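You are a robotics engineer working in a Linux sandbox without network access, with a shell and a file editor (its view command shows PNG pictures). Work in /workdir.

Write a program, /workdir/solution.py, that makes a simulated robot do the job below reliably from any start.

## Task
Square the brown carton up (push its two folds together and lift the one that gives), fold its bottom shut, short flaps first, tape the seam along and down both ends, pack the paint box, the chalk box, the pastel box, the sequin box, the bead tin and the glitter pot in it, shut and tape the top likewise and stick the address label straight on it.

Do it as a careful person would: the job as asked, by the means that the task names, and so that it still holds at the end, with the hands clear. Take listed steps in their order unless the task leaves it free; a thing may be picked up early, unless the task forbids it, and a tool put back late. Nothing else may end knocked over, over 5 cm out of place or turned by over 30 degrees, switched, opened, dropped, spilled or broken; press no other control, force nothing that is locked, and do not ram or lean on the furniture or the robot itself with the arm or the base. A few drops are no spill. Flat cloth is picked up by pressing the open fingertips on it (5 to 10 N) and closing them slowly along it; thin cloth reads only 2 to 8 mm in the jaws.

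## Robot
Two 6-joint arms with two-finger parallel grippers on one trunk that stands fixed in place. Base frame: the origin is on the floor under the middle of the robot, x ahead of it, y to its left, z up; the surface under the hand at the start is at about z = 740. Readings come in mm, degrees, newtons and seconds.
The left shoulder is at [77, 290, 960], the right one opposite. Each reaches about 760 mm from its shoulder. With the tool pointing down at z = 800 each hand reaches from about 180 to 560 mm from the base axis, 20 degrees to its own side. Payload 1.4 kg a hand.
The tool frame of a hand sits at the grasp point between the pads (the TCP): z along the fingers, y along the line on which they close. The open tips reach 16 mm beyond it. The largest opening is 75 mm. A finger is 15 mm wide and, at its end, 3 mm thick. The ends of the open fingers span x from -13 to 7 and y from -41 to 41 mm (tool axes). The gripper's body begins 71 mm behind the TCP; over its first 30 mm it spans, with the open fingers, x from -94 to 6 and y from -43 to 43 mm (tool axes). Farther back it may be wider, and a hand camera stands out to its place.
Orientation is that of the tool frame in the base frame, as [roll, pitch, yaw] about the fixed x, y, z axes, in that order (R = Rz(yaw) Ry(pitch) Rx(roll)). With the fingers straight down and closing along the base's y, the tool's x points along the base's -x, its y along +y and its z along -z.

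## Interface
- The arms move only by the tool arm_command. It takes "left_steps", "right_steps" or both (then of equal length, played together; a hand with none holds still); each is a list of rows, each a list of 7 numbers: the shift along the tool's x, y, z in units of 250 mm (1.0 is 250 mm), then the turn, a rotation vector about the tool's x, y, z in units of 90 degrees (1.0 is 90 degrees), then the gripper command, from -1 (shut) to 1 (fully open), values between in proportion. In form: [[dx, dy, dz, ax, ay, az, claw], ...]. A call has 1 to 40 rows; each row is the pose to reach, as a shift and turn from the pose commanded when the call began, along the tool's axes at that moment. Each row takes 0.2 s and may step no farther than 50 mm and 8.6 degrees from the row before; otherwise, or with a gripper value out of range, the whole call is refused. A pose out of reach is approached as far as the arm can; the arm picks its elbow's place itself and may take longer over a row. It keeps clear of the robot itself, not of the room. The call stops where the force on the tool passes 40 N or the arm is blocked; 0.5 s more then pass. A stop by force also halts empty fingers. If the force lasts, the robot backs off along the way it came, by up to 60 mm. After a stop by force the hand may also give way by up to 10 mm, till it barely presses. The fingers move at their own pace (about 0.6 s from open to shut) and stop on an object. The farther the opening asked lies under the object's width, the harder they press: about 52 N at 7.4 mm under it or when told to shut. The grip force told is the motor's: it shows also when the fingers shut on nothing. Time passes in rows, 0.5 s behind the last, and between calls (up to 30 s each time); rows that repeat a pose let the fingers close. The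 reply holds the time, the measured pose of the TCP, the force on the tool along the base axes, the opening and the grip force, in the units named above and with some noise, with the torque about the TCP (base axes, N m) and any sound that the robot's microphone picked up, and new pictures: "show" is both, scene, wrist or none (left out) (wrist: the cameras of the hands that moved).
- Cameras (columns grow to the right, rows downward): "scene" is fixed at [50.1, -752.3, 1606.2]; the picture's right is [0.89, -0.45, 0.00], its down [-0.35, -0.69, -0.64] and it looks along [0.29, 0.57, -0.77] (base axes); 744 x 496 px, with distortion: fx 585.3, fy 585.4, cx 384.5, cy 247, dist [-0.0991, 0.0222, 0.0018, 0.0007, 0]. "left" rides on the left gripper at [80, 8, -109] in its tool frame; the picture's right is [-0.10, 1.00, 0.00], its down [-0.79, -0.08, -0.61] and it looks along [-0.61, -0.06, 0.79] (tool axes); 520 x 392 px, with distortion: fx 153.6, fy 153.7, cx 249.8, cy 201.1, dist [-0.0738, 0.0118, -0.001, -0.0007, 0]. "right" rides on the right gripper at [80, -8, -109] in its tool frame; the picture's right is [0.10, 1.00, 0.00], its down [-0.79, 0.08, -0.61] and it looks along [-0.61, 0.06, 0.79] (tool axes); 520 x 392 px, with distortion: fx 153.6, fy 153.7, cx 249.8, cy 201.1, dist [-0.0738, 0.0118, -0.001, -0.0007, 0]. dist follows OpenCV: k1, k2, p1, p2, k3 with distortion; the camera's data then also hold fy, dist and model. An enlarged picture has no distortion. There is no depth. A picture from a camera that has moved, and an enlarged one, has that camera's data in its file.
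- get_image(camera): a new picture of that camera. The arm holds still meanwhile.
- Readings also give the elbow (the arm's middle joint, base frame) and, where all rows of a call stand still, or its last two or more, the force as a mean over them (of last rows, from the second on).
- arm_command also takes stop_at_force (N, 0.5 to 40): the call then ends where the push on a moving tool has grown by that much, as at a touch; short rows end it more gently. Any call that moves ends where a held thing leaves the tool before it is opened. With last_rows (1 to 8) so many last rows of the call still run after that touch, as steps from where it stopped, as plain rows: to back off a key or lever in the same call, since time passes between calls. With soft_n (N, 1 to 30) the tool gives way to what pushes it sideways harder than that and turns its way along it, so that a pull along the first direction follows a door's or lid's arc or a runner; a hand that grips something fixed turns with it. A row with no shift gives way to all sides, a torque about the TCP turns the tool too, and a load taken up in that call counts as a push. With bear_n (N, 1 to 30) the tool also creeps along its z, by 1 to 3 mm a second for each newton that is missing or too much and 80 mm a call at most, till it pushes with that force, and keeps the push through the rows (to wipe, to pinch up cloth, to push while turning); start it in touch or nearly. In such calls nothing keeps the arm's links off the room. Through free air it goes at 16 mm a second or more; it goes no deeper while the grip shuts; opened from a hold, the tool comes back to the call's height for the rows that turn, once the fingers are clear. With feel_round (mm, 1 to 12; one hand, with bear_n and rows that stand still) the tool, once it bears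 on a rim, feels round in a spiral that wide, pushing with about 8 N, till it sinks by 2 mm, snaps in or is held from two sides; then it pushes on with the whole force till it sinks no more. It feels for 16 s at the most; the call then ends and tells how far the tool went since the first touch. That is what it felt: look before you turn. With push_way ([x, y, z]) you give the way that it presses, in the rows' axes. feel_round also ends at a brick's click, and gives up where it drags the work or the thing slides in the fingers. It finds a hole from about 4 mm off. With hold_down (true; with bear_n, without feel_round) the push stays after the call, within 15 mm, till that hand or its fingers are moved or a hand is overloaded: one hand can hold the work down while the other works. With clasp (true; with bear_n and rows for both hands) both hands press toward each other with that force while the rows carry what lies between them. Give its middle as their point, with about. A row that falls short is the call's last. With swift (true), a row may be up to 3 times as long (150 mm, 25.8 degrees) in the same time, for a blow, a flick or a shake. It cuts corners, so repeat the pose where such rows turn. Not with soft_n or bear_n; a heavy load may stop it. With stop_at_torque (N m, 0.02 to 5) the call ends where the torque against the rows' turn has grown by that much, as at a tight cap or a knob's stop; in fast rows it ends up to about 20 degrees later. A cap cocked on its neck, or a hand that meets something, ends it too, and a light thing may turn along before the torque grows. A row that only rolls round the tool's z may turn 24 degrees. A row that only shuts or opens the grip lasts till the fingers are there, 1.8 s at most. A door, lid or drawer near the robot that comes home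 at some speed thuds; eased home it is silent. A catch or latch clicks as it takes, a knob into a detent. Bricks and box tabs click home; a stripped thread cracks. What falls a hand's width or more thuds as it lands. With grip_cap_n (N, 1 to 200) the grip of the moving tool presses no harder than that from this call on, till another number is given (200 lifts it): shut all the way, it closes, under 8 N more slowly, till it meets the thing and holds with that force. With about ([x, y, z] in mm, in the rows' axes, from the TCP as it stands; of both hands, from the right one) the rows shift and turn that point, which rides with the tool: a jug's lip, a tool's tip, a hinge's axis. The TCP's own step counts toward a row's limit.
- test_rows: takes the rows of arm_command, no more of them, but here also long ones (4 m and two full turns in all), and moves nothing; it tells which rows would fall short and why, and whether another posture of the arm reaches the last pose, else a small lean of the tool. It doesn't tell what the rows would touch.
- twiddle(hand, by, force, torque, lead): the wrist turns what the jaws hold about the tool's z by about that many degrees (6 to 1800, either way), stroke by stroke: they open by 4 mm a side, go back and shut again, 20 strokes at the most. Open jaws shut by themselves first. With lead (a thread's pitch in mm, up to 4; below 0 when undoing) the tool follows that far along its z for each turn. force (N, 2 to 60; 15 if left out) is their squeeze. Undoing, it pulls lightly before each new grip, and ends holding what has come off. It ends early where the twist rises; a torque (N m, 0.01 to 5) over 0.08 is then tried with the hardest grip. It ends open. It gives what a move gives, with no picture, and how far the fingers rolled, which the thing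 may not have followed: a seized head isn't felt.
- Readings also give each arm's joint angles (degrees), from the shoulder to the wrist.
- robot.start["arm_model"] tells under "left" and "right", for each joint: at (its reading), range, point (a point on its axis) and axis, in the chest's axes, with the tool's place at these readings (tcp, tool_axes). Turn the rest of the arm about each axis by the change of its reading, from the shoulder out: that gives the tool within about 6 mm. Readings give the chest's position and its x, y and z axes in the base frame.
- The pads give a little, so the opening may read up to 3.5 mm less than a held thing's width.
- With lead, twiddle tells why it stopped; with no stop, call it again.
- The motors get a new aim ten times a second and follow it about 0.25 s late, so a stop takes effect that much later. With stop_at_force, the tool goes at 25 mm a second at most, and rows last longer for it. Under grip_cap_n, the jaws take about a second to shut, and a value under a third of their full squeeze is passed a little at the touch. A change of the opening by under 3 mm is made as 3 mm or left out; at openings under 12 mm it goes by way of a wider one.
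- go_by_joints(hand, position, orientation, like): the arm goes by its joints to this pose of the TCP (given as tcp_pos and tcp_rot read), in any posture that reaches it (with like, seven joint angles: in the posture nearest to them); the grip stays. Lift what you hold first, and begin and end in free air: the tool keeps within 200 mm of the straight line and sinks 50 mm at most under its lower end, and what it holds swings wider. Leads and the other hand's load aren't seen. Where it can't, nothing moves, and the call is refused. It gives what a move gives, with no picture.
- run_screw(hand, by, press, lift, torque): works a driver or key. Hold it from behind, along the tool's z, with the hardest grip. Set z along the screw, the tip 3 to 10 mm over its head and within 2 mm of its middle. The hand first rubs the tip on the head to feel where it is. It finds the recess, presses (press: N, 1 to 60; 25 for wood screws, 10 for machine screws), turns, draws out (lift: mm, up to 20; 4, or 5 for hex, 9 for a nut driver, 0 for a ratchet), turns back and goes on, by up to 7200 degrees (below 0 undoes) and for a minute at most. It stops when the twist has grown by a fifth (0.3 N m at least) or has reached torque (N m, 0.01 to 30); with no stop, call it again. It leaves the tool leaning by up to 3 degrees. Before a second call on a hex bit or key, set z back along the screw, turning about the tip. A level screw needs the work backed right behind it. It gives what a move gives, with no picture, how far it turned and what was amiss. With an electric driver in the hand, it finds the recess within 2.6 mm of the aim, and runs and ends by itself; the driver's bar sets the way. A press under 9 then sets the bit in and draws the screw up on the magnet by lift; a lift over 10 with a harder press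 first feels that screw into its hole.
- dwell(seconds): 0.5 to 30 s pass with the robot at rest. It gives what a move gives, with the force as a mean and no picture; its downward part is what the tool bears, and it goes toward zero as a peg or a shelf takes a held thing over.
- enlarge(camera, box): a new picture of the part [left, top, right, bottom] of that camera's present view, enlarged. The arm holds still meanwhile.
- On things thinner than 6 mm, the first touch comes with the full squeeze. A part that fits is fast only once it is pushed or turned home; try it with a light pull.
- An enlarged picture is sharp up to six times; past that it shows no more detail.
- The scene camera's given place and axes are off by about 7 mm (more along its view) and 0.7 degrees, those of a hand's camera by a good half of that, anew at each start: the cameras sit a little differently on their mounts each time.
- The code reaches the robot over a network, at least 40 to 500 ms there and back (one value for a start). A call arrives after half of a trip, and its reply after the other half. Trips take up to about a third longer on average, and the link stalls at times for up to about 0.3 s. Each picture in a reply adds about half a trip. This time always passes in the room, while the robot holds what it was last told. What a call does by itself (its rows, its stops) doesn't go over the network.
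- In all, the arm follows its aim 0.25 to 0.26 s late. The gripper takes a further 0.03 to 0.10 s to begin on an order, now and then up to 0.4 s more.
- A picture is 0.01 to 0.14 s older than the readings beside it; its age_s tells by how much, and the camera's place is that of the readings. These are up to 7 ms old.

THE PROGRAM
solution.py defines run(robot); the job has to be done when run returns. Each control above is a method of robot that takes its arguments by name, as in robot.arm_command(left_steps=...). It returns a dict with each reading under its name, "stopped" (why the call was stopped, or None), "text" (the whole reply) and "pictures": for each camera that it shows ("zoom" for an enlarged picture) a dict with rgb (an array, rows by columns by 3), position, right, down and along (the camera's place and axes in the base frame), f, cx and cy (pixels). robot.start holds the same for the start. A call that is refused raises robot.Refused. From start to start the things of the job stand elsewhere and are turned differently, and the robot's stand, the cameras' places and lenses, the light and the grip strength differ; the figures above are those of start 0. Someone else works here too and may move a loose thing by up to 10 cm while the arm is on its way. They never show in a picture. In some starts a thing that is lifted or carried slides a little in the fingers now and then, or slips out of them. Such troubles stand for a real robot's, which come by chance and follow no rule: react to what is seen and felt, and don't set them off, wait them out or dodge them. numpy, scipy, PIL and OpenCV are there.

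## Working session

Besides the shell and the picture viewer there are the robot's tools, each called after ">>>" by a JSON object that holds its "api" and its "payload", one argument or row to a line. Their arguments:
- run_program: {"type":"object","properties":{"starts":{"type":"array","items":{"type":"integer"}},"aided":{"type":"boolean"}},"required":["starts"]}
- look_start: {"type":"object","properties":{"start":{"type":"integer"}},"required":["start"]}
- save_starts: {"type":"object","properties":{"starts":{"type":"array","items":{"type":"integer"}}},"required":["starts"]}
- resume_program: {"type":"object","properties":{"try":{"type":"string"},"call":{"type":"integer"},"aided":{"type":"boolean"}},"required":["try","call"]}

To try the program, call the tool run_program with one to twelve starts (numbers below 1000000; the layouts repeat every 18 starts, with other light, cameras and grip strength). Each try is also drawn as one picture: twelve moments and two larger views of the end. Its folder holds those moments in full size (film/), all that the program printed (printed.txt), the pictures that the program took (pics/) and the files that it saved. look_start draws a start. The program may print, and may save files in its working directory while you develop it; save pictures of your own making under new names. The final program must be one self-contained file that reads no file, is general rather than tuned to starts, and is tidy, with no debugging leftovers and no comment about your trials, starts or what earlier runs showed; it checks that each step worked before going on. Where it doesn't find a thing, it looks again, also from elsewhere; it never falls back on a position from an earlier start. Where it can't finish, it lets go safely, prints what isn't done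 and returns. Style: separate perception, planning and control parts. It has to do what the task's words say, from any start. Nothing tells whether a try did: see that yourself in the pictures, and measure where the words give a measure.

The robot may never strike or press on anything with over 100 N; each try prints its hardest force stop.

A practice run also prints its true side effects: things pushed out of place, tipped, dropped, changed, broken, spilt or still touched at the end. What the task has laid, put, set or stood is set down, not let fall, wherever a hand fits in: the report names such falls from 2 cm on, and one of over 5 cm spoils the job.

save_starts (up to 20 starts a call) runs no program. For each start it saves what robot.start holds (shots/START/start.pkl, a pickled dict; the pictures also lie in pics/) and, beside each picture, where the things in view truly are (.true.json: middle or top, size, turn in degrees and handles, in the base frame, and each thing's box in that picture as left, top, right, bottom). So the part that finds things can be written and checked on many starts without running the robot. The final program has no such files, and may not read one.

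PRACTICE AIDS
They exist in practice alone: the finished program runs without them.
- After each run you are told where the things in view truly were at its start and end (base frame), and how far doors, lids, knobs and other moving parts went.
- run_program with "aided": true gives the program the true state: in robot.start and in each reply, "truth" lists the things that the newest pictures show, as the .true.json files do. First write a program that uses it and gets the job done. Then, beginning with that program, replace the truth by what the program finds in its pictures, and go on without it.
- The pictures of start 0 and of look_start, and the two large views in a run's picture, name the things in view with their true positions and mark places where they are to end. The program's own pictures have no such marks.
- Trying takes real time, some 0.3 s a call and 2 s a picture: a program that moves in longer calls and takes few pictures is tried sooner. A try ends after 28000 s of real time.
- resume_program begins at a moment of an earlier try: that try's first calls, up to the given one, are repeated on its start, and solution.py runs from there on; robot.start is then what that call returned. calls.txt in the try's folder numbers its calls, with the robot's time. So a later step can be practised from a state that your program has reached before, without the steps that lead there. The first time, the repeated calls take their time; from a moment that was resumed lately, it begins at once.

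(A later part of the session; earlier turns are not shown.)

```bash
cd /workdir && cat m/a_geo.py m/b_body.py m/c_things.py
```

```text
"""Squares a flat carton up, tapes its bottom, packs it, tapes its top and labels it, with two arms.

Parts: geometry, the robot's body, the things of the job, perception, planning, control, and the job itself.
Lengths are in mm, angles in degrees, forces in N; poses are 4 x 4 matrices in the base frame.
"""
import itertools
from collections import namedtuple

import cv2
import numpy as np
from scipy.optimize import least_squares
from scipy.spatial.transform import Rotation


class Trouble(Exception):
    """A step could not be done as planned."""


# ====================================================================================================== geometry
# Wherever it makes sense, these functions take stacks of angles, points and poses as well as single ones.
EX, EY, EZ = np.eye(3)


def vec(*parts):
    return np.stack(np.broadcast_arrays(*parts), -1).astype(float)


def norm(v):
    return np.linalg.norm(v, axis=-1)


def unit(v):
    return np.asarray(v, float) / np.maximum(norm(v), 1e-9)[..., None]


def sin(degrees):
    return np.sin(np.radians(degrees))


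def cos(degrees):
    return np.cos(np.radians(degrees))


def wrap(degrees, period=360.0):
    return (degrees + period / 2) % period - period / 2


def heading(v):
    return np.degrees(np.arctan2(v[..., 1], v[..., 0]))


def rot(axis, degrees):
    K = np.cross(np.eye(3), unit(axis))
    return np.eye(3) + np.multiply.outer(sin(degrees), K) + np.multiply.outer(1 - cos(degrees), K @ K)


def rotvec(R):
    return Rotation.from_matrix(R).as_rotvec(degrees=True)


def from_rotvec(degrees):
    return Rotation.from_rotvec(degrees, degrees=True).as_matrix()


def aim(z, x):
    """The orientation with this z axis and its x axis as near to x as can be."""
    z = unit(z)
    y = unit(np.cross(z, x))
    return np.stack(np.broadcast_arrays(np.cross(y, z), y, z), -1)


def pose(p=(0, 0, 0), R=np.eye(3)):
    T = np.zeros(np.broadcast_shapes(np.shape(p)[:-1], R.shape[:-2]) + (4, 4))
    T[..., :3, :3], T[..., :3, 3], T[..., 3, 3] = R, p, 1
    return T


def level_pose(x, y, z, yaw):
    return pose(vec(x, y, z), rot(EZ, yaw))


def place_of(T):
    return T[..., :3, 3]


def yaw_of(T):
    return heading(T[..., :3, 0])


def rotate(T, v):
    return np.einsum('...ij,...j->...i', T[..., :3, :3], np.asarray(v, float))


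def apply(T, points):
    return rotate(T, points) + place_of(T)


def apply_each(T, points):
    """Every pose of a stack applied to a list of points."""
    return np.asarray(points, float) @ np.swapaxes(T[..., :3, :3], -1, -2) + T[..., None, :3, 3]


def inv(T):
    R = np.swapaxes(T[..., :3, :3], -1, -2)
    return pose(-rotate(R, place_of(T)), R)


def shifted(T, d):
    return pose(place_of(T) + np.asarray(d, float), T[..., :3, :3])


def raised(T, height):
    return shifted(T, np.multiply.outer(height, EZ))


def turned(T, axis, degrees):
    """The pose turned about one of its own axes."""
    return T @ pose(R=rot(axis, degrees))


def between(A, B, share):
    turn = from_rotvec(np.multiply.outer(share, rotvec(A[:3, :3].T @ B[:3, :3])))
    return pose(place_of(A) + np.multiply.outer(share, place_of(B) - place_of(A)), A[:3, :3] @ turn)


def gap(A, B):
    """Distance and angle between poses."""
    trace = np.einsum('...ij,...ij', A[..., :3, :3], B[..., :3, :3])
    return norm(place_of(A) - place_of(B)), np.degrees(np.arccos(np.clip((trace - 1) / 2, -1, 1)))


class Box(namedtuple('Box', 'frame half')):
    """A block, given by the pose of its middle and its half sizes."""

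    @classmethod
    def spanning(cls, frame, low, high):
        low, high = np.asarray(low, float), np.asarray(high, float)
        return cls(frame @ pose((low + high) / 2), (high - low) / 2)

    def distance(self, points):
        d = np.abs((points - place_of(self.frame)[..., None, :]) @ self.frame[..., :3, :3]) - self.half
        return norm(np.maximum(d, 0)) + np.minimum(d.max(-1), 0)

    def corners(self):
        return apply_each(self.frame, self.half * list(itertools.product((-1, 1), repeat=3)))


def search(merit, centre, spread, rounds=5, count=160, seed=0):
    """Cross-entropy search for the parameters of highest merit; gives them and their merit."""
    random = np.random.default_rng(seed)
    best, scatter = np.asarray(centre, float), np.diag(spread).astype(float)
    mean = best
    for _ in range(rounds):
        tried = np.vstack([best, mean, mean + random.standard_normal((count, len(scatter))) @ scatter])
        merits = merit(tried)
        order = np.argsort(-merits)[:count // 8]
        best, mean = tried[order[0]], tried[order].mean(0)
        scatter = np.vstack([0.85 * (tried[order] - mean) / np.sqrt(len(order)), 0.4 * scatter])
    return best, merits[order[0]]


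# ============================================================================================== the robot's body
HANDS = ('left', 'right')
SIDE = {'left': 1.0, 'right': -1.0}
OTHER = {'left': 'right', 'right': 'left'}
JOINT_RANGE = np.array([[-148, 173], [-88, 118], [2, 175], [-88, 88], [2, 178], [-118, 118]], float)
STIFFNESS = vec(80, 80, 80, 10, 10, 10)  # N m per radian
UPPER_ARM, FOREARM, WRIST, HAND = 264.0, vec(245, 0, 60), 74.0, vec(166.3, 0, -44)
TOOL_AXES = np.array([[0, 0, 1], [0, 1, 0], [-1, 0, 0]], float)
LINK_MASSES = [(1, (0, 0, 132), 1.47), (2, (122, 0, 50), 0.98), (3, (50, 0, 10), 0.47), (4, (10, 0, 0), 0.4),
               (5, (70, 0, 0), 0.7)]  # link, centre, kg
FINGERTIP = vec(0, 0, 16)
FULL_OPENING = 75.0
TRUNK_BOXES = [Box.spanning(pose(), (-90, -425, 845), (140, 425, 893)), Box.spanning(pose(), (-95, -32, 893), (-25, 32, 1600))]


def shoulder(hand):
    return vec(60, 300 * SIDE[hand], 960)


def joint_axes(hand):
    s = SIDE[hand]
    return [-s * EZ, EY, EY, EY, s * EZ, -s * EX]


def link_frames(hand, q):
    """The frames of the six links and of the tool."""
    angles = np.moveaxis(q - vec(0, 0, 90, 0, 90, 0), -1, 0)
    origins = [shoulder(hand), 20 * EX, UPPER_ARM * EZ, FOREARM, WRIST * EX, np.zeros(3)]
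    steps = [pose(origin, rot(axis, angle)) for origin, axis, angle in zip(origins, joint_axes(hand), angles)]
    return list(itertools.accumulate(steps + [pose(HAND, TOOL_AXES)], np.matmul))


def forward(hand, q):
    return link_frames(hand, q)[-1]


def joint_room(q):
    """Degrees left to the joints' ends and to the stretched elbow."""
    room = np.minimum(q - JOINT_RANGE[:, 0], JOINT_RANGE[:, 1] - q).min(-1)
    return np.minimum(room, (q[..., 2] - heading(FOREARM[::2])) / 2)


def inverse(hand, T):
    """Joint angles for a tool pose, and the room that they leave (below zero: out of reach)."""
    s, fore = SIDE[hand], norm(FOREARM)
    R = T[..., :3, :3] @ TOOL_AXES.T
    wrist = place_of(T) - R @ HAND - shoulder(hand)
    azimuth = heading(wrist)
    R = rot(EZ, -azimuth) @ R
    pitch = np.arctan2(-R[..., 2, 0], R[..., 0, 0])
    x, z = norm(wrist[..., :2]) - 20 - WRIST * np.cos(pitch), wrist[..., 2] + WRIST * np.sin(pitch)
    stretch = (x * x + z * z - UPPER_ARM ** 2 - fore ** 2) / (2 * UPPER_ARM * fore)
    bend = np.arccos(np.clip(stretch, -1, 1))
    upper = np.degrees(np.arctan2(x, z) - np.arctan2(fore * np.sin(bend), UPPER_ARM + fore * np.cos(bend)))
    elbow = np.degrees(bend) + heading(FOREARM[::2])
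    q = vec(-s * azimuth, upper, elbow, wrap(np.degrees(pitch) - upper - elbow + 90),
            90 + s * np.degrees(np.arcsin(np.clip(R[..., 1, 0], -1, 1))), -s * heading(R[..., 1, 1:] * (1, -1)))
    return q, np.minimum(joint_room(q), 60 * (1 - stretch))


def jacobian(hand, q, point=None, link=6):
    """Row j: how a point on a link (the TCP, if left out) moves and turns, in m and radians, for a radian of joint j."""
    frames = link_frames(hand, q)
    point = apply(frames[link], np.zeros(3) if point is None else point)
    axes = np.stack([rotate(frame, axis) * (j <= link) for j, (frame, axis) in enumerate(zip(frames, joint_axes(hand)))], -2)
    levers = np.stack([point - place_of(frame) for frame in frames[:6]], -2) / 1000
    return np.concatenate([np.cross(axes, levers), axes], -1)


def gravity_torques(hand, q):
    return sum(-9.81 * mass * jacobian(hand, q, centre, link)[..., 2] for link, centre, mass in LINK_MASSES)


def point_stiffness(hand, q, point):
    """N per mm with which the soft joints hold a point of the tool in place."""
    J = jacobian(hand, q, point)[:, :3]
    return np.linalg.inv(J.T @ (J / STIFFNESS[:, None]) + 1e-3 * np.eye(3)) / 1000


def tool_axes(angles):
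    """Tool orientation from the fingers' heading, downward pitch and roll (0: camera underneath)."""
    angles = np.asarray(angles, float)
    return rot(EZ, angles[..., 0]) @ rot(EY, angles[..., 1]) @ rot(EX, angles[..., 2]) @ TOOL_AXES


def leaning(angles):
    """Orientation of a tool that points down: its tips swung ahead and to the left, and its turn about itself."""
    angles = np.asarray(angles, float)
    return rot(EY, -angles[..., 0]) @ rot(EX, angles[..., 1]) @ rot(EZ, angles[..., 2]) @ tool_axes((0, 90, 0))


def tip_at(points, axes):
    """Tool poses with the fingertips at these points."""
    return pose(points, axes) @ pose(-FINGERTIP)


def eye_of(hand):
    return vec(80, 8 * SIDE[hand], -109)


def hand_balls(opening):
    """The gripper as balls (x, y, z, radius) in the tool frame: fingertips first, the camera last."""
    finger = [(0.5, 1.5, 11, 5), (-5, 3, -2, 10), (-7, 6, -20, 14), (-28, 6, -23, 13), (-12, 8, -45, 19), (-45, 8, -42, 16),
              (-72, 8, -54, 13), (-45, 8, -62, 18), (-87, 8, -64, 11)]
    balls = [(x, s * (opening / 2 + y), z, r) for x, y, z, r in finger for s in (1, -1)]
    balls += [(x, y, -86, 17) for x in (-79, -44, -9) for y in (-28, 0, 28)]
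    balls += [(-44, 0, z, 32) for z in (-112, -140, -168)] + [(18, 0, -122, 11), (48, 0, -122, 11), (85, 0, -122, 23)]
    return np.array(balls, float)


TIP_BALLS, CAMERA_BALLS, FOREARM_BALLS, UPPER_ARM_BALLS = 4, 3, 5, 4


def arm_balls(hand, q, carried):
    """Centres and radii of the balls that ride with the tool, then of the forearm's and the upper arm's."""
    frames = link_frames(hand, q)
    root, elbow, wrist = (place_of(frames[k])[..., None, :] for k in (1, 2, 3))
    fore = wrist + (elbow - wrist) * np.linspace(0, 1, FOREARM_BALLS)[:, None]
    upper = elbow + (root - elbow) * np.linspace(0.25, 1, UPPER_ARM_BALLS)[:, None]
    centres = np.concatenate([apply_each(frames[-1], carried[:, :3]), fore, upper], -2)
    return centres, np.r_[carried[:, 3], [45.0] * (FOREARM_BALLS + UPPER_ARM_BALLS)]


class Calibration:
    """How the true poses of tools and cameras differ from what the motors read.

    For each arm: the joints' offsets, the error left at the TCP in a usual posture, the base's tilt, and the camera's shift and turn.
    """
    SPREAD = np.tile([1, 0.7, 0.7, 3, 1.2, 2.5] + [5, 5, 4] + [0.5, 0.5] + [2.5] * 3 + [0.3] * 3, 2)
    USUAL = vec(20, 20, 95, 65, 90, 20)

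    def __init__(self, values=np.zeros(len(SPREAD))):
        self.values, self.offsets, self.bases, self.mounts = values, {}, {}, {}
        for hand, v in zip(HANDS, values.reshape(2, -1)):
            read, true = (pose(place_of(forward(hand, self.USUAL + offsets))) for offsets in (0, v[:6]))
            self.offsets[hand] = v[:6]
            self.bases[hand] = read @ pose(v[6:9], from_rotvec((*v[9:11], 0))) @ inv(true)
            self.mounts[hand] = pose(eye_of(hand) + v[11:14], from_rotvec(v[14:])) @ pose(-eye_of(hand))

    @staticmethod
    def sag(hand, q):
        """Bending and play of the joints under the arm's own weight."""
        torques = gravity_torques(hand, q)
        return vec(0, 0.02, 0.04, 0.05, 0, 0) * torques + vec(0, 0.1, 0.1, 0.15, 0.36, 0) * np.tanh(torques / 0.1)

    def tool(self, hand, q, sag=None):
        """The true tool pose at these joint readings."""
        return self.bases[hand] @ forward(hand, q + self.offsets[hand] + (self.sag(hand, q) if sag is None else sag))

    def readings(self, hand, T):
        """The joint readings at which the tool truly has this pose, and the room that they leave."""
        q, room = inverse(hand, inv(self.bases[hand]) @ T)
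        return q - self.offsets[hand] - self.sag(hand, q), room


# ========================================================================================= the things of the job
TABLE = 740.0
LENGTH, WIDTH, WALL, FLAP, CARD = 240.0, 170.0, 101.0, 85.0, 3.5  # the carton, between its creases
SHEET_WIDTH, SHEET_HEIGHT, SHEET_LEAN, SHEET_FOOT = 420.0, 297.0, 30.0, TABLE + 1


def sheet_plane(x, y, yaw, lean=SHEET_LEAN, z=SHEET_FOOT):
    """The instruction sheet's frame: from the middle of its foot, x to the right, y up the sheet, z out of it."""
    return pose(vec(x, y, z), rot(EZ, yaw) @ rot(EY, lean) @ aim(-EX, -EY))


def sheet_corners(plane):
    return apply_each(plane, vec((-0.5, 0.5, 0.5, -0.5), (0, 0, 1, 1), 0) * (SHEET_WIDTH, SHEET_HEIGHT, 0))


def sheet_boxes(plane):
    """The sheet with its prop, and the room's wall behind it."""
    wall = place_of(plane)[0] + 190
    return [Box.spanning(plane, (-SHEET_WIDTH / 2, 0, -120), (SHEET_WIDTH / 2, SHEET_HEIGHT, 2)),
            Box.spanning(pose(), (wall, -1500, 0), (wall + 500, 1500, 2000))]


# ---------------------------------------------------------------------------------------------------- the carton
LONG_HINGE, SHORT_HINGE = 51.5, 47.5  # from the walls' middle to the creases of the long and the short flaps
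ON_FLAPS, ON_BOTTOM = LONG_HINGE + FLAP, LONG_HINGE + CARD / 2  # height of the walls' middle over the table


class Tube(namedtuple('Tube', 'frame shear')):
    """The carton lying on a long wall, flat (shear 0) to square (90). The frame is under that wall's middle, x along the tube."""

    def short_wall(self, side):
        """From its lower fold the wall runs along -y."""
        return self.frame @ pose(vec(0, side * LENGTH / 2, CARD / 2 + CARD * cos(self.shear) * (side > 0)), rot(EX, -self.shear))

    def boxes(self):
        long, short = vec(LONG_HINGE + FLAP, LENGTH / 2, CARD / 2), vec(SHORT_HINGE + FLAP, WIDTH / 2, CARD / 2)
        left, right = (self.short_wall(side) @ pose(-WIDTH / 2 * EY) for side in (1, -1))
        roof = pose(apply(left, -WIDTH / 2 * EY), self.frame[..., :3, :3]) @ pose(-LENGTH / 2 * EY)
        return [Box(raised(self.frame, CARD / 2), long), Box(roof, long), Box(left, short), Box(right, short)]


class Carton(namedtuple('Carton', 'frame middle flaps')):
    """The carton standing. The frame is on the table, y along the seam; `middle` is the height of the walls' middle.

    Sides are numbered 0 to 3: +y (short), -x (long), -y (short), +x (long). `flaps` are the upper flaps' angles, 0 upright.
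    """

    @property
    def top(self):
        return self.middle + LONG_HINGE + CARD / 2

    def side(self, k):
        """The frame at the middle of a side's upper crease: y outward, z up."""
        out, up = (WIDTH / 2, LONG_HINGE) if k % 2 else (LENGTH / 2, SHORT_HINGE)
        return turned(self.frame, EZ, 90 * k) @ pose((0, out, self.middle + up))

    def flap(self, k, angle=None):
        """The frame at a flap's crease: y out of its outer face, z toward its edge."""
        return turned(self.side(k), EX, self.flaps[..., k] if angle is None else angle)

    def flap_box(self, k, angle=None):
        half = (LENGTH if k % 2 else WIDTH - 8) / 2 - 1
        return Box.spanning(self.flap(k, angle), (-half, -CARD / 2, 0), (half, CARD / 2, FLAP))

    def wall_boxes(self):
        halves = [(LENGTH if k % 2 else WIDTH) / 2 + CARD / 2 for k in range(4)]
        walls = [Box.spanning(self.side(k), (-h, -CARD / 2, -self.middle - (LONG_HINGE if k % 2 else SHORT_HINGE)), (h, CARD / 2, 0))
                 for k, h in enumerate(halves)]
        return walls + [Box.spanning(self.frame, (-WIDTH / 2, -LENGTH / 2, 0), (WIDTH / 2, LENGTH / 2, 2 * CARD))] * (self.middle < ON_FLAPS)

    def boxes(self):
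        return self.wall_boxes() + [self.flap_box(k) for k in range(4)]

    def facing(self, yaw):
        """The same carton, described by whichever of its two frames is nearer to this yaw."""
        if abs(wrap(yaw_of(self.frame) - yaw)) <= 90:
            return self
        return Carton(turned(self.frame, EZ, 180), self.middle, np.roll(self.flaps, 2))


# ------------------------------------------------------------------------------- the goods, the gun and the label
def drum(frame, radius, low, high):
    """Corners of a cylinder about a frame's z."""
    angles = np.arange(0, 360, 15)[:, None]
    return apply_each(frame, vec(radius * cos(angles), radius * sin(angles), vec(low, high)).reshape(-1, 3))


class Good(namedtuple('Good', 'name size round tint')):
    """One of the things to be packed. Its frame is under its middle, x along its length."""

    def box(self, frame):
        return Box(raised(frame, self.size[2] / 2), vec(*self.size) / 2)

    def solid(self, frame, more=0.0):
        length, width, height = self.size
        if self.round:
            return drum(frame, width / 2 + more, 0, height)
        return Box(raised(frame, height / 2), vec(length + 2 * more, width + 2 * more, height) / 2).corners()


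GOODS = [Good('paint box', (90, 45, 28), False, (-0.6, -0.45)), Good('chalk box', (85, 52, 22), False, (-0.5, 0.46)),
         Good('pastel box', (75, 48, 20), False, (0.56, -0.75)), Good('sequin box', (60, 45, 24), False, (0.36, 0.56)),
         Good('bead tin', (52, 52, 24), True, (0.16, -1.1)), Good('glitter pot', (42, 42, 32), True, (0.48, 0.24))]

# The gun's frame is at the roller's middle: x from the handle to the roller, y toward the roll, z along the roller.
GUN_LYING, ROLLER, TAPE_WIDTH = 29.0, 12.0, 50.0  # the frame's height when it lies; the roller's radius
ROLL, ROLL_RADIUS, HUB_RADIUS = pose((-106.5, 58.5, 0)), 54.0, 38.0
HANDLE = ((-295, 21.5, -16), (-175, 43.5, 16))
GUN_CENTRE, GUN_WEIGHT = vec(-110, 42, -4), 3.7
GUN_BALLS = np.array([(0, 0, z, 13) for z in (-17, 0, 17)] + [(-30, 20, z, 17) for z in (-15, 12)]
                     + [(-106.5 + 30 * cos(a), 58.5 + 30 * sin(a), 0, 32) for a in range(0, 360, 45)]
                     + [(x, 32.5, 0, 18) for x in range(-280, -170, 25)], float)


def gun_grip(p):
    """The tool in the gun's frame, from its place along and across the handle, its lean to the roller and its turn."""
    p = np.asarray(p, float)
    return pose(vec(p[..., 0], 32.5, p[..., 1]), leaning(vec(p[..., 2], 0, p[..., 3])))


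def gun_boxes(frame):
    return [Box.spanning(frame, *span) for span in (HANDLE, ((-160, 22, -29), (-53, 95, 27)), ((-143, 5, -29), (-70, 112, 27)),
                                                    ((-60, -12, -29), (12, 40, 27)))]


# The label's frame is at its middle, x along its length and away from the end that stands out over the feeder.
LABEL_LENGTH, LABEL_WIDTH, FEEDER_HEIGHT = 114.0, 76.0, 75.0


def label_corners(frame):
    return apply_each(frame, vec((-1, 1, 1, -1), (-1, -1, 1, 1), 0) * (LABEL_LENGTH / 2, LABEL_WIDTH / 2, 0))


def feeder_box(label):
    return Box.spanning(label, (-27, -60, -FEEDER_HEIGHT), (91, 60, -1))
```

```bash
cd /workdir && cat m/d_see.py
```

```text
# ==================================================================================================== perception
def camera_pose(picture):
    return pose(picture['position'], aim(picture['along'], picture['right']))


def camera_matrix(picture):
    return np.array([[picture['f'], 0, picture['cx']], [0, picture.get('fy', picture['f']), picture['cy']], [0, 0, 1.0]])


class Lens:
    """A hand camera's mount and optics, and the tint that white has in it."""

    def __init__(self, picture, tool):
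        self.mount, self.matrix = inv(tool) @ camera_pose(picture), camera_matrix(picture)
        self.distortion = np.asarray(picture.get('dist', np.zeros(5)), float)
        self.size, self.white = np.array(np.shape(picture['rgb'])[1::-1], float), np.zeros(2)

    def box_around(self, points):
        """The part of the picture that holds these points of the tool frame."""
        rays = apply_each(inv(self.mount), points)
        rays = np.clip(rays / np.maximum(rays[:, 2:], 1), -2, 2) * (1, 1, 0) + EZ
        pixels = cv2.projectPoints(rays, np.zeros(3), np.zeros(3), self.matrix, self.distortion)[0][:, 0]
        half = self.size / 2 * np.clip((np.ptp(pixels, axis=0) / self.size).max(), 1 / 6, 1)
        middle = np.clip((pixels.min(0) + pixels.max(0)) / 2, half, self.size - half)
        return [int(round(v)) for v in (*(middle - half), *(middle + half))]


class View:
    """An enlarged picture with its camera's true pose. `screens` are balls around the robot's parts that may hide things."""

    def __init__(self, picture, hand, lens, calibration, screens):
        self.rgb, self.matrix, self.hand = np.asarray(picture['rgb'], np.uint8), camera_matrix(picture), hand
        self.mount, self.white, self.screens = lens.mount, lens.white, screens
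        self.q = inverse(hand, camera_pose(picture) @ inv(lens.mount))[0]
        self.sag = Calibration.sag(hand, self.q)
        self.pose = calibration.tool(hand, self.q, self.sag) @ calibration.mounts[hand] @ self.mount

    def project(self, points, camera=None):
        camera = self.pose if camera is None else camera
        local = (points - place_of(camera)) @ camera[:3, :3]
        return local[..., :2] / np.maximum(local[..., 2:], 5) * self.matrix.diagonal()[:2] + self.matrix[:2, 2]

    def on_plane(self, pixels, plane, camera=None):
        """Where the rays of these pixels meet the x-y plane of a frame."""
        camera = self.pose if camera is None else camera
        xy = (np.asarray(pixels, float) - self.matrix[:2, 2]) / self.matrix.diagonal()[:2]
        rays, normal = rotate(camera, vec(xy[..., 0], xy[..., 1], 1)), plane[:3, 2]
        return place_of(camera) + rays * ((place_of(plane) - place_of(camera)) @ normal / (rays @ normal))[..., None]

    def flattened(self, image, plane, low, high, step=1.0):
        """The image as it lies on the x-y plane of a frame; columns go along x."""
        x, y = np.meshgrid(np.arange(low[0], high[0], step), np.arange(low[1], high[1], step))
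        pixels = self.project(apply(plane, vec(x, y, 0))).astype(np.float32)
        return cv2.remap(image, pixels, None, cv2.INTER_LINEAR)

    def paint(self, canvas, solids, value, scale=1.0):
        """Fills the outlines of convex solids, each given by its corners."""
        for corners in solids:
            fill(canvas, self.fixed_point(corners, scale), value)
        return canvas

    def fixed_point(self, points, scale):
        return np.clip(((self.project(points) + 0.5) * scale - 0.5) * 16, -1e5, 1e5).round().astype(np.int32)

    def in_sight(self, hiders=()):
        """1 where neither the robot nor one of these solids stands in the picture, else 0."""
        plate = TRUNK_BOXES[0]
        edge = np.linspace(-1, 1, 9)[:, None] * plate.half[1] * EY
        slabs = [Box(shifted(plate.frame, d), plate.half * (1, 1 / 8, 1) + 6).corners() for d in edge]
        balls = [centre + radius * BALL for centres, radii in self.screens for centre, radius in zip(centres, radii + 2)]
        ahead = [solid for solid in slabs + balls + list(hiders) if (apply_each(inv(self.pose), solid)[:, 2] > 5).all()]
        return self.paint(np.ones(self.rgb.shape[:2], np.float32), ahead, 0)


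BALL = unit(np.array([p for p in itertools.product((-1, 0, 1), repeat=3) if any(p)], float))


def fill(canvas, pixels, value):
    cv2.fillConvexPoly(canvas, cv2.convexHull(pixels), value, shift=4)


def blurred(image, sigma):
    return cv2.GaussianBlur(image, (0, 0), sigma)


class Evidence:
    """A picture's say on where a thing is: above 0 in pixels that look like it, below in those that do not."""

    def __init__(self, view, image, hiders=(), scale=0.5):
        self.view, self.scale, seen = view, scale, view.in_sight(hiders)
        self.image, self.seen = (cv2.resize(layer, None, fx=scale, fy=scale, interpolation=cv2.INTER_AREA)
                                 for layer in (image.astype(np.float32) * seen, seen))

    def area(self, solids):
        """The pixels that one shape would cover in a picture without borders."""
        pixels = [self.view.fixed_point(corners[0], 0.25) for corners in solids]
        low = np.concatenate(pixels).min(0)
        canvas = np.zeros(np.minimum((np.concatenate(pixels).max(0) - low)[::-1] // 16 + 2, 1500), np.uint8)
        for outline in pixels:
            fill(canvas, outline - low, 1)
        return 16.0 * np.count_nonzero(canvas)

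    def sums(self, solids, image=None):
        """The evidence within each of a stack of shapes; a shape is a list of convex solids."""
        image = (self.image if image is None else image).ravel()
        pixels = [self.view.fixed_point(corners, self.scale) for corners in solids]
        canvas, sums = np.zeros_like(self.image), []
        for shape in zip(*pixels):
            canvas.fill(0)
            for outline in shape:
                fill(canvas, outline, 1)
            sums.append(canvas.ravel() @ image)
        return np.array(sums) / self.scale ** 2


def covering(evidences, shape):
    """The merit of parameters: the evidence that their shape covers."""
    def merit(tried):
        solids = shape(tried)
        return sum(e.sums(solids) for e in evidences)
    return merit


def likeliest(tried, merits, apart, most):
    """The best of the tried parameters, no two of them with their first two closer than `apart`."""
    chosen = []
    for candidate in tried[np.argsort(-merits)]:
        if all(norm(candidate[:2] - other[:2]) >= apart for other in chosen):
            chosen.append(candidate)
            if len(chosen) == most:
                break
    return chosen


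# ---------------------------------------------------------------------------------- the sheet and the calibration
def brighter_than_around(view, sigma):
    """Stands out at the rim of white paper, whatever is printed on it."""
    paper = cv2.morphologyEx(blurred(view.rgb[..., 2].astype(np.float32), 0.8), cv2.MORPH_CLOSE, np.ones((31, 31) if sigma > 4 else (5, 5)))
    light = np.log(paper + 20)
    return np.clip((light - blurred(light, sigma)) / 0.06, -1, 1)


def find_sheet(view):
    """The sheet's frame as this view has it, and the share of its outline that was seen."""
    levels = [(Evidence(view, brighter_than_around(view, sigma), scale=scale), spread) for sigma, scale, spread in (
        (14, 0.25, (15, 15, 12, 3, 4, 2.5)), (6, 0.5, (6, 5, 5, 2, 2, 1)), (2.5, 1, (1.5, 1, 1, 0.5, 0.5, 0.2)))]

    def plane(p):
        middle = pose(SHEET_HEIGHT / 2 * EY)
        return sheet_plane(p[..., 0], p[..., 1], 0) @ middle @ pose(p[..., 2:3] * EY, from_rotvec(p[..., 3:])) @ inv(middle)

    def shape(p):
        return [sheet_corners(plane(p))]

    def refined(p):
        for evidence, spread in levels:
            p, _ = search(covering([evidence], shape), p, spread, 11, 96)
        corners = view.project(sheet_corners(plane(p)))
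        rim = np.concatenate([np.linspace(corners[k - 1], corners[k], 20) for k in range(4)])
        inward = 2.5 * unit(corners.mean(0) - rim)
        inner, outer = (cv2.remap(evidence.image, (rim + d)[None].astype(np.float32), None, cv2.INTER_LINEAR) for d in (inward, -inward))
        return plane(p), float(np.mean(inner - outer > 0.5))

    places = np.array([(x, y, up, 0, 0, 0) for x in range(440, 800, 25) for y in range(-320, 220, 20) for up in (-30, 0, 30)], float)
    found = []
    for place in likeliest(places, levels[0][0].sums(shape(places)), 35, 8):
        found.append(refined(place))
        if found[-1][1] > 0.9:
            break
    return max(found, key=lambda f: f[1])


class SheetPrint:
    """The print on the sheet, taken from one view, as a target that other views are measured against."""
    PATCH, BORDER = 22, 70

    def __init__(self, view, plane):
        self.low = vec(-SHEET_WIDTH / 2, 0) - self.BORDER
        self.high = vec(SHEET_WIDTH / 2, SHEET_HEIGHT) + self.BORDER
        self.image, seen = self.flat(view, plane)
        inside = np.zeros(self.image.shape, np.uint8)
        inside[self.BORDER + self.PATCH:-self.BORDER - self.PATCH, self.BORDER + self.PATCH:-self.BORDER - self.PATCH] = 1
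        self.spots = cv2.goodFeaturesToTrack(self.image, 70, 0.03, 24, mask=inside & seen, blockSize=25)[:, 0].astype(int)

    def flat(self, view, plane):
        grey = cv2.cvtColor(view.rgb, cv2.COLOR_RGB2GRAY).astype(np.float32)
        image, seen = (view.flattened(layer, plane, self.low, self.high) for layer in (grey, view.in_sight()))
        return blurred(image, 1.5), cv2.erode((seen > 0.99).astype(np.uint8), np.ones((2 * self.PATCH + 1,) * 2))

    def shifts(self, view, plane, reach):
        """For the spots that the view shows: their numbers, and their places on the plane."""
        (image, seen), r, found = self.flat(view, plane), self.PATCH, []
        for k, (x, y) in enumerate(self.spots):
            area = image[y - r - reach:y + r + reach + 1, x - r - reach:x + r + reach + 1]
            match = cv2.matchTemplate(area, self.image[y - r:y + r + 1, x - r:x + r + 1], cv2.TM_CCOEFF_NORMED)
            _, best, _, (i, j) = cv2.minMaxLoc(match)
            if best > 0.85 and 0 < min(i, j) and max(i, j) < 2 * reach and seen[y + j - reach, x + i - reach]:
                found.append((k, x + i - reach + summit(match[j, i - 1:i + 2]), y + j - reach + summit(match[j - 1:j + 2, i])))
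        found = np.reshape(found, (-1, 3))
        return found[:, 0].astype(int), vec(*(found[:, 1:] + self.low).T, 0)

    def sighting(self, view, plane):
        """Points of the sheet with the pixels at which the view shows them, or None."""
        for reach, tolerance in ((self.BORDER - 5, 5.0), (8, 1.5)):
            numbers, places = self.shifts(view, plane, reach)
            if len(numbers) < 10:
                return None
            points, pixels = vec(*(self.spots[numbers] + self.low).T, 0), view.project(apply(plane, places))
            _, agree = cv2.findHomography(points[:, :2], places[:, :2], cv2.RANSAC, tolerance)
            if agree is None or agree.sum() < 10:
                return None
            points, pixels = points[agree[:, 0] > 0], pixels[agree[:, 0] > 0]
            moved = least_squares(lambda p: (view.project(apply(plane @ pose(p[:3], from_rotvec(p[3:])), points)) - pixels).ravel(), np.zeros(6)).x
            plane = plane @ pose(moved[:3], from_rotvec(moved[3:]))
        return view, points, pixels


def summit(three):
    """Where a parabola through three values peaks, from the middle one."""
    return 0.5 * (three[0] - three[2]) / min(three[0] - 2 * three[1] + three[2], -1e-9)


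def calibrate(sightings, plane):
    """The robot's errors and the sheet's frame that explain all sightings best, and the error left, in pixels."""
    sheet_spread = vec(60, 60, 10, 0.15, 0.5)  # x, y, yaw, lean, z
    print_spread = np.full(8, 0.7)  # how far the print's corners may be off
    play = np.tile(vec(0.06, 0.04, 0.04, 0.08, 0.12, 0.15), len(sightings))  # of the joints, from view to view
    spreads = [Calibration.SPREAD, sheet_spread, print_spread, play]
    start = vec(*place_of(plane)[:2], heading(-plane[:3, 2]), SHEET_LEAN, SHEET_FOOT)
    views = [view for view, _, _ in sightings]
    q, sag, hands = (np.array([getattr(view, name) for view in views]) for name in ('q', 'sag', 'hand'))
    mounts = np.array([view.mount for view in views])

    def parts(x):
        errors, sheet, stretch, slips = np.split(x * np.concatenate(spreads), np.cumsum([len(s) for s in spreads[:-1]]))
        return Calibration(errors), sheet_plane(*(start + sheet)), np.pad(stretch.reshape(4, 2), ((0, 0), (0, 1))), slips.reshape(-1, 6)

    def misses(x):
        calibration, sheet, stretch, slips = parts(x)
        cameras, out = np.zeros(mounts.shape), []
        for hand in HANDS:
            own = hands == hand
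            cameras[own] = calibration.tool(hand, q[own], (sag + slips)[own]) @ calibration.mounts[hand] @ mounts[own]
        for (view, points, pixels), camera in zip(sightings, cameras):
            u, v = points[:, :1] / SHEET_WIDTH + 0.5, points[:, 1:2] / SHEET_HEIGHT
            true = points + np.hstack([(1 - u) * (1 - v), u * (1 - v), u * v, (1 - u) * v]) @ stretch
            out.append(view.project(apply_each(sheet, true), camera) - pixels)
        return np.concatenate(out).ravel()

    x = least_squares(lambda x: np.r_[misses(x) / 0.5, x], np.zeros(sum(map(len, spreads))), method='lm', ftol=1e-4).x
    return (*parts(x)[:2], float(np.sqrt(np.mean(misses(x) ** 2))))


def paper_white(sightings):
    """The tint of the sheet's paper in these sightings."""
    paper = []
    for view, _, pixels in sightings:
        inside = np.zeros(view.rgb.shape[:2], np.uint8)
        fill(inside, (16 * pixels).astype(np.int32), 1)
        paper.append(view.rgb[(inside > 0) & (view.rgb.max(-1) < 253)])
    paper = np.concatenate(paper).astype(np.float32)
    return np.median(tint_of(paper[paper.sum(-1) >= np.percentile(paper.sum(-1), 60)]), 0)


# --------------------------------------------------------------------------------------------------------- colours
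CARDBOARD, TAPE_ROLL, RED = (0.2, -0.37), (0.38, -0.76), (0.92, -0.1)


def tint_of(rgb):
    """Red and blue against green, whatever the brightness."""
    logs = np.log(rgb + 8)
    return logs[..., ::2] - logs[..., 1:2]


class Colours:
    """What the pixels of a view look like; each answer runs from -1 (no) to 1 (yes)."""

    def __init__(self, view):
        rgb = blurred(view.rgb.astype(np.float32), 0.8)
        self.tint, self.light = tint_of(rgb) - view.white.astype(np.float32), rgb.mean(-1)
        self.grey = np.clip((0.11 - norm(self.tint - np.float32((0, 0.02)))) / 0.03, -1, 1)
        greys = self.light[(self.grey > 0) & (self.light > 0.55 * np.median(self.light))]
        self.table_light = np.percentile(greys, 50) if greys.size > 500 else np.median(self.light)

    def like(self, tint, palest=0.4, deepest=3.0, degrees=14):
        x, y = np.float32(tint) / np.dot(tint, tint)
        along, across = self.tint[..., 0] * x + self.tint[..., 1] * y, np.abs(self.tint[..., 1] * x - self.tint[..., 0] * y)
        margins = [(along - palest) / 0.15, (deepest - along) / 0.15, (np.radians(degrees) * along - across) / 0.05, (self.light - 22) / 6]
        return np.clip(np.minimum.reduce(margins), -1, 1)

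    def cardboard(self):
        return self.like(CARDBOARD, 0.58, 1.75, 12)

    def white(self):
        return np.minimum(np.clip((0.3 - norm(self.tint)) / 0.05, -1, 1), np.clip((self.light / self.table_light - 1.25) / 0.08, -1, 1))

    def dark(self):
        return np.minimum(np.clip((0.12 - self.tint[..., 0]) / 0.05, -1, 1), np.clip((0.5 - self.light / self.table_light) / 0.1, -1, 1))

    def table(self):
        return np.minimum.reduce([self.grey, -self.white(), -self.dark()])


def lying(p, height=0.0):
    return level_pose(p[..., 0], p[..., 1], TABLE + height, p[..., 2])


def flat_place(frame):
    return vec(*place_of(frame)[:2], yaw_of(frame))


Found = namedtuple('Found', 'value agreement shown')  # agreement with the pictures, -1 to 1; share of the shape in them


def locate(views, terms, starts, spread, hiders=(), sweeps=(), pull=0.0):
    """The parameters that fit the views best, searched for near the likeliest of `starts`.

    Each term is a function that marks pixels of a view, and one that gives the shape which should cover them.
    `sweeps` names parameters with all the values to try for them; `pull` holds parameters near those of the first start.
    """
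    starts, spread = np.atleast_2d(starts).astype(float), np.asarray(spread, float)
    images = [[marks(view) for view in views] for marks, _ in terms]
    rough, fine = ([[Evidence(view, image, hiders, scale) for view, image in zip(views, some)] for some in images] for scale in (0.25, 0.75))

    def merit_by(evidences):
        merits = [covering(some, shape) for some, (_, shape) in zip(evidences, terms)]
        return lambda tried: sum(merit(tried) for merit in merits) - (pull * np.abs(tried - starts[0])).sum(-1)

    merit = merit_by(rough)
    best, _ = max((search(merit, start, spread, 9, 96) for start in likeliest(starts, merit(starts), 30, 3)), key=lambda f: f[1])
    for share in (0.6, 0.3) if sweeps else ():
        for index, values in sweeps:
            tried = np.tile(best, (len(values) + 1, 1))
            tried[1:, index] = values
            best = tried[np.argmax(merit(tried))]
        best, _ = search(merit, best, share * spread, 7, 96)
    best, _ = search(merit_by(fine), best, spread / 5, 8, 64)
    solids = terms[0][1](best[None])
    agreed, shown = (sum(e.sums(solids, getattr(e, layer))[0] for e in fine[0]) for layer in ('image', 'seen'))
    return Found(best, float(agreed / max(shown, 1)), float(shown / max(sum(e.area(solids) for e in fine[0]), 1)))


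def closed(image, view, millimetres):
    """The image with its dark gaps filled, up to about this size at a hand's distance."""
    size = int(millimetres * view.matrix[0, 0] / 300) // 2 * 2 + 3
    return cv2.morphologyEx(image.astype(np.float32), cv2.MORPH_CLOSE, cv2.getStructuringElement(cv2.MORPH_ELLIPSE, (size, size)))


def sweep_over(xs, ys, yaws, *rest):
    return np.array(list(itertools.product(xs, ys, yaws, *rest)), float)


# ---------------------------------------------------------------------------------------------- finding the things
AROUND = range(-100, 101, 25)  # how far from its last place a thing is looked for


def corners_of(boxes):
    return [box.corners() for box in boxes]


def cardboard_in(view):
    return Colours(view).cardboard()


def find_tube(views, guess=None, hiders=()):
    """The carton as it lies. Without a guess it is taken to be flat."""
    terms = [(cardboard_in, lambda p: corners_of(Tube(lying(p), p[..., 3]).boxes()))]
    if guess is None:
        starts, spread = sweep_over(range(200, 580, 35), range(-200, 230, 35), (-24, -8, 8, 24), (2,)), (20, 20, 6, 0.01)
    else:
        starts = np.r_[flat_place(guess.frame), 0] + sweep_over(AROUND, AROUND, (-15, 0, 15), (2, 30, 60, 90, 120))
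        spread = (14, 14, 6, 10)
    found = locate(views, terms, starts, spread, hiders)
    return found._replace(value=Tube(lying(found.value), abs(found.value[3])))


def find_carton(views, guess, hiders=()):
    """The standing carton and its upper flaps, near a guess."""
    def carton(p):
        return Carton(lying(p), guess.middle, p[..., 3:])

    starts = np.r_[flat_place(guess.frame), guess.flaps] + sweep_over(AROUND, AROUND, (-20, 0, 20), *[(0,)] * 4)
    sweeps = [(3 + k, range(-30, 95, 6)) for k in range(4)]
    found = locate(views, [(cardboard_in, lambda p: corners_of(carton(p).boxes()))], starts, (12, 12, 6, 5, 5, 5, 5), hiders, sweeps,
                   vec(0, 0, 0, 4, 4, 4, 4))
    return found._replace(value=carton(found.value))


def find_good(views, good, guess=None, reach=0.0, hiders=()):
    """The frame of one of the goods: anywhere on the table's left, or within reach of a guess."""
    def its_look(view):
        colours = Colours(view)
        own = colours.like(good.tint, 0.35)
        return np.maximum(own, np.minimum(closed(np.maximum(own, colours.white()), view, 12), 0.6))

    def shape(p, more=0.0):
        return [good.solid(lying(p), more)]

    places = sweep_over(range(150, 800, 15), range(0, 620, 15), (0,))
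    if guess is not None:
        places = flat_place(guess) * (1, 1, 0) + sweep_over(*[np.arange(-reach, reach + 1, 12)] * 2, (0,))
    colours = [Colours(view) for view in views]
    own, table = ([Evidence(view, marks(c), hiders, 0.25) for view, c in zip(views, colours)]
                  for marks in (lambda c: np.maximum(c.like(good.tint, 0.55), 0), lambda c: np.maximum(c.table(), 0)))
    within, around = (lambda p, r=r: [drum(lying(p), r, 0, good.size[2])] for r in (good.size[0] / 2, good.size[0] / 2 + 25))
    coloured = 2 * covering(own, within)(places) - covering(own, around)(places)
    ring = covering(table, around)(places) - covering(table, within)(places)
    place = places[np.argmax(np.minimum(coloured, 1.5 * ring))]
    starts = place + sweep_over((-12, 0, 12), (-12, 0, 12), (0,) if good.round else range(0, 180, 15))
    found = locate(views, [(its_look, shape)], starts, (7, 7, 10), hiders)
    best = found.value[None]
    share = covering(own, shape)(best)[0] / max(sum(e.sums(shape(best), e.seen)[0] for e in own), 1)
    return Found(lying(found.value), min(found.agreement, 4 * share), found.shown)


def gun_colours(view):
    colours = Colours(view)
    return closed(np.maximum(colours.like(TAPE_ROLL, 0.72, 2, 16), colours.like(RED, 0.4, 2, 40)), view, 3)


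def gun_solids(frame):
    return [drum(frame @ ROLL, ROLL_RADIUS, -TAPE_WIDTH / 2, TAPE_WIDTH / 2), Box.spanning(frame, *HANDLE).corners()]


def find_gun(views, guess=None, hiders=()):
    """The frame of the tape gun as it lies."""
    def frame(p):
        return lying(p, GUN_LYING) @ inv(ROLL)

    if guess is None:
        starts = sweep_over(range(250, 700, 25), range(-650, -150, 25), range(-45, 120, 15))
    else:
        starts = flat_place(guess @ ROLL) + sweep_over(range(-120, 121, 20), range(-120, 121, 20), range(-45, 46, 15))
    found = locate(views, [(gun_colours, lambda p: gun_solids(frame(p)))], starts, (12, 12, 8), hiders)
    return found._replace(value=frame(found.value))


def find_grip(view, tool, guess):
    """Where the tool holds the gun's handle (see gun_grip), as the hand's own camera shows it."""
    terms = [(gun_colours, lambda p: gun_solids(tool @ inv(gun_grip(p))))]
    return locate([view], terms, guess, (5, 3, 3, 0.01))


def label_white(view):
    return closed(Colours(view).white(), view, 14)


def find_label(views, guess=None, hiders=()):
    """The frame of the label on its feeder."""
    def frame(p):
        return lying(p, FEEDER_HEIGHT)

    def both(p):
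        return [label_corners(frame(p)), feeder_box(frame(p)).corners()]

    if guess is None:
        starts = sweep_over(range(500, 860, 20), range(-650, -180, 20), range(-40, 41, 20))
    else:
        starts = flat_place(guess) * (1, 1, 0) + sweep_over(range(-120, 121, 15), range(-120, 121, 15), range(-45, 46, 15))
    terms = [(label_white, lambda p: both(p)[:1]), (lambda view: 0.6 * np.maximum(Colours(view).dark(), np.minimum(label_white(view), 0)), both)]
    found = locate(views, terms, starts, (10, 10, 8), hiders)
    return found._replace(value=frame(found.value))
```

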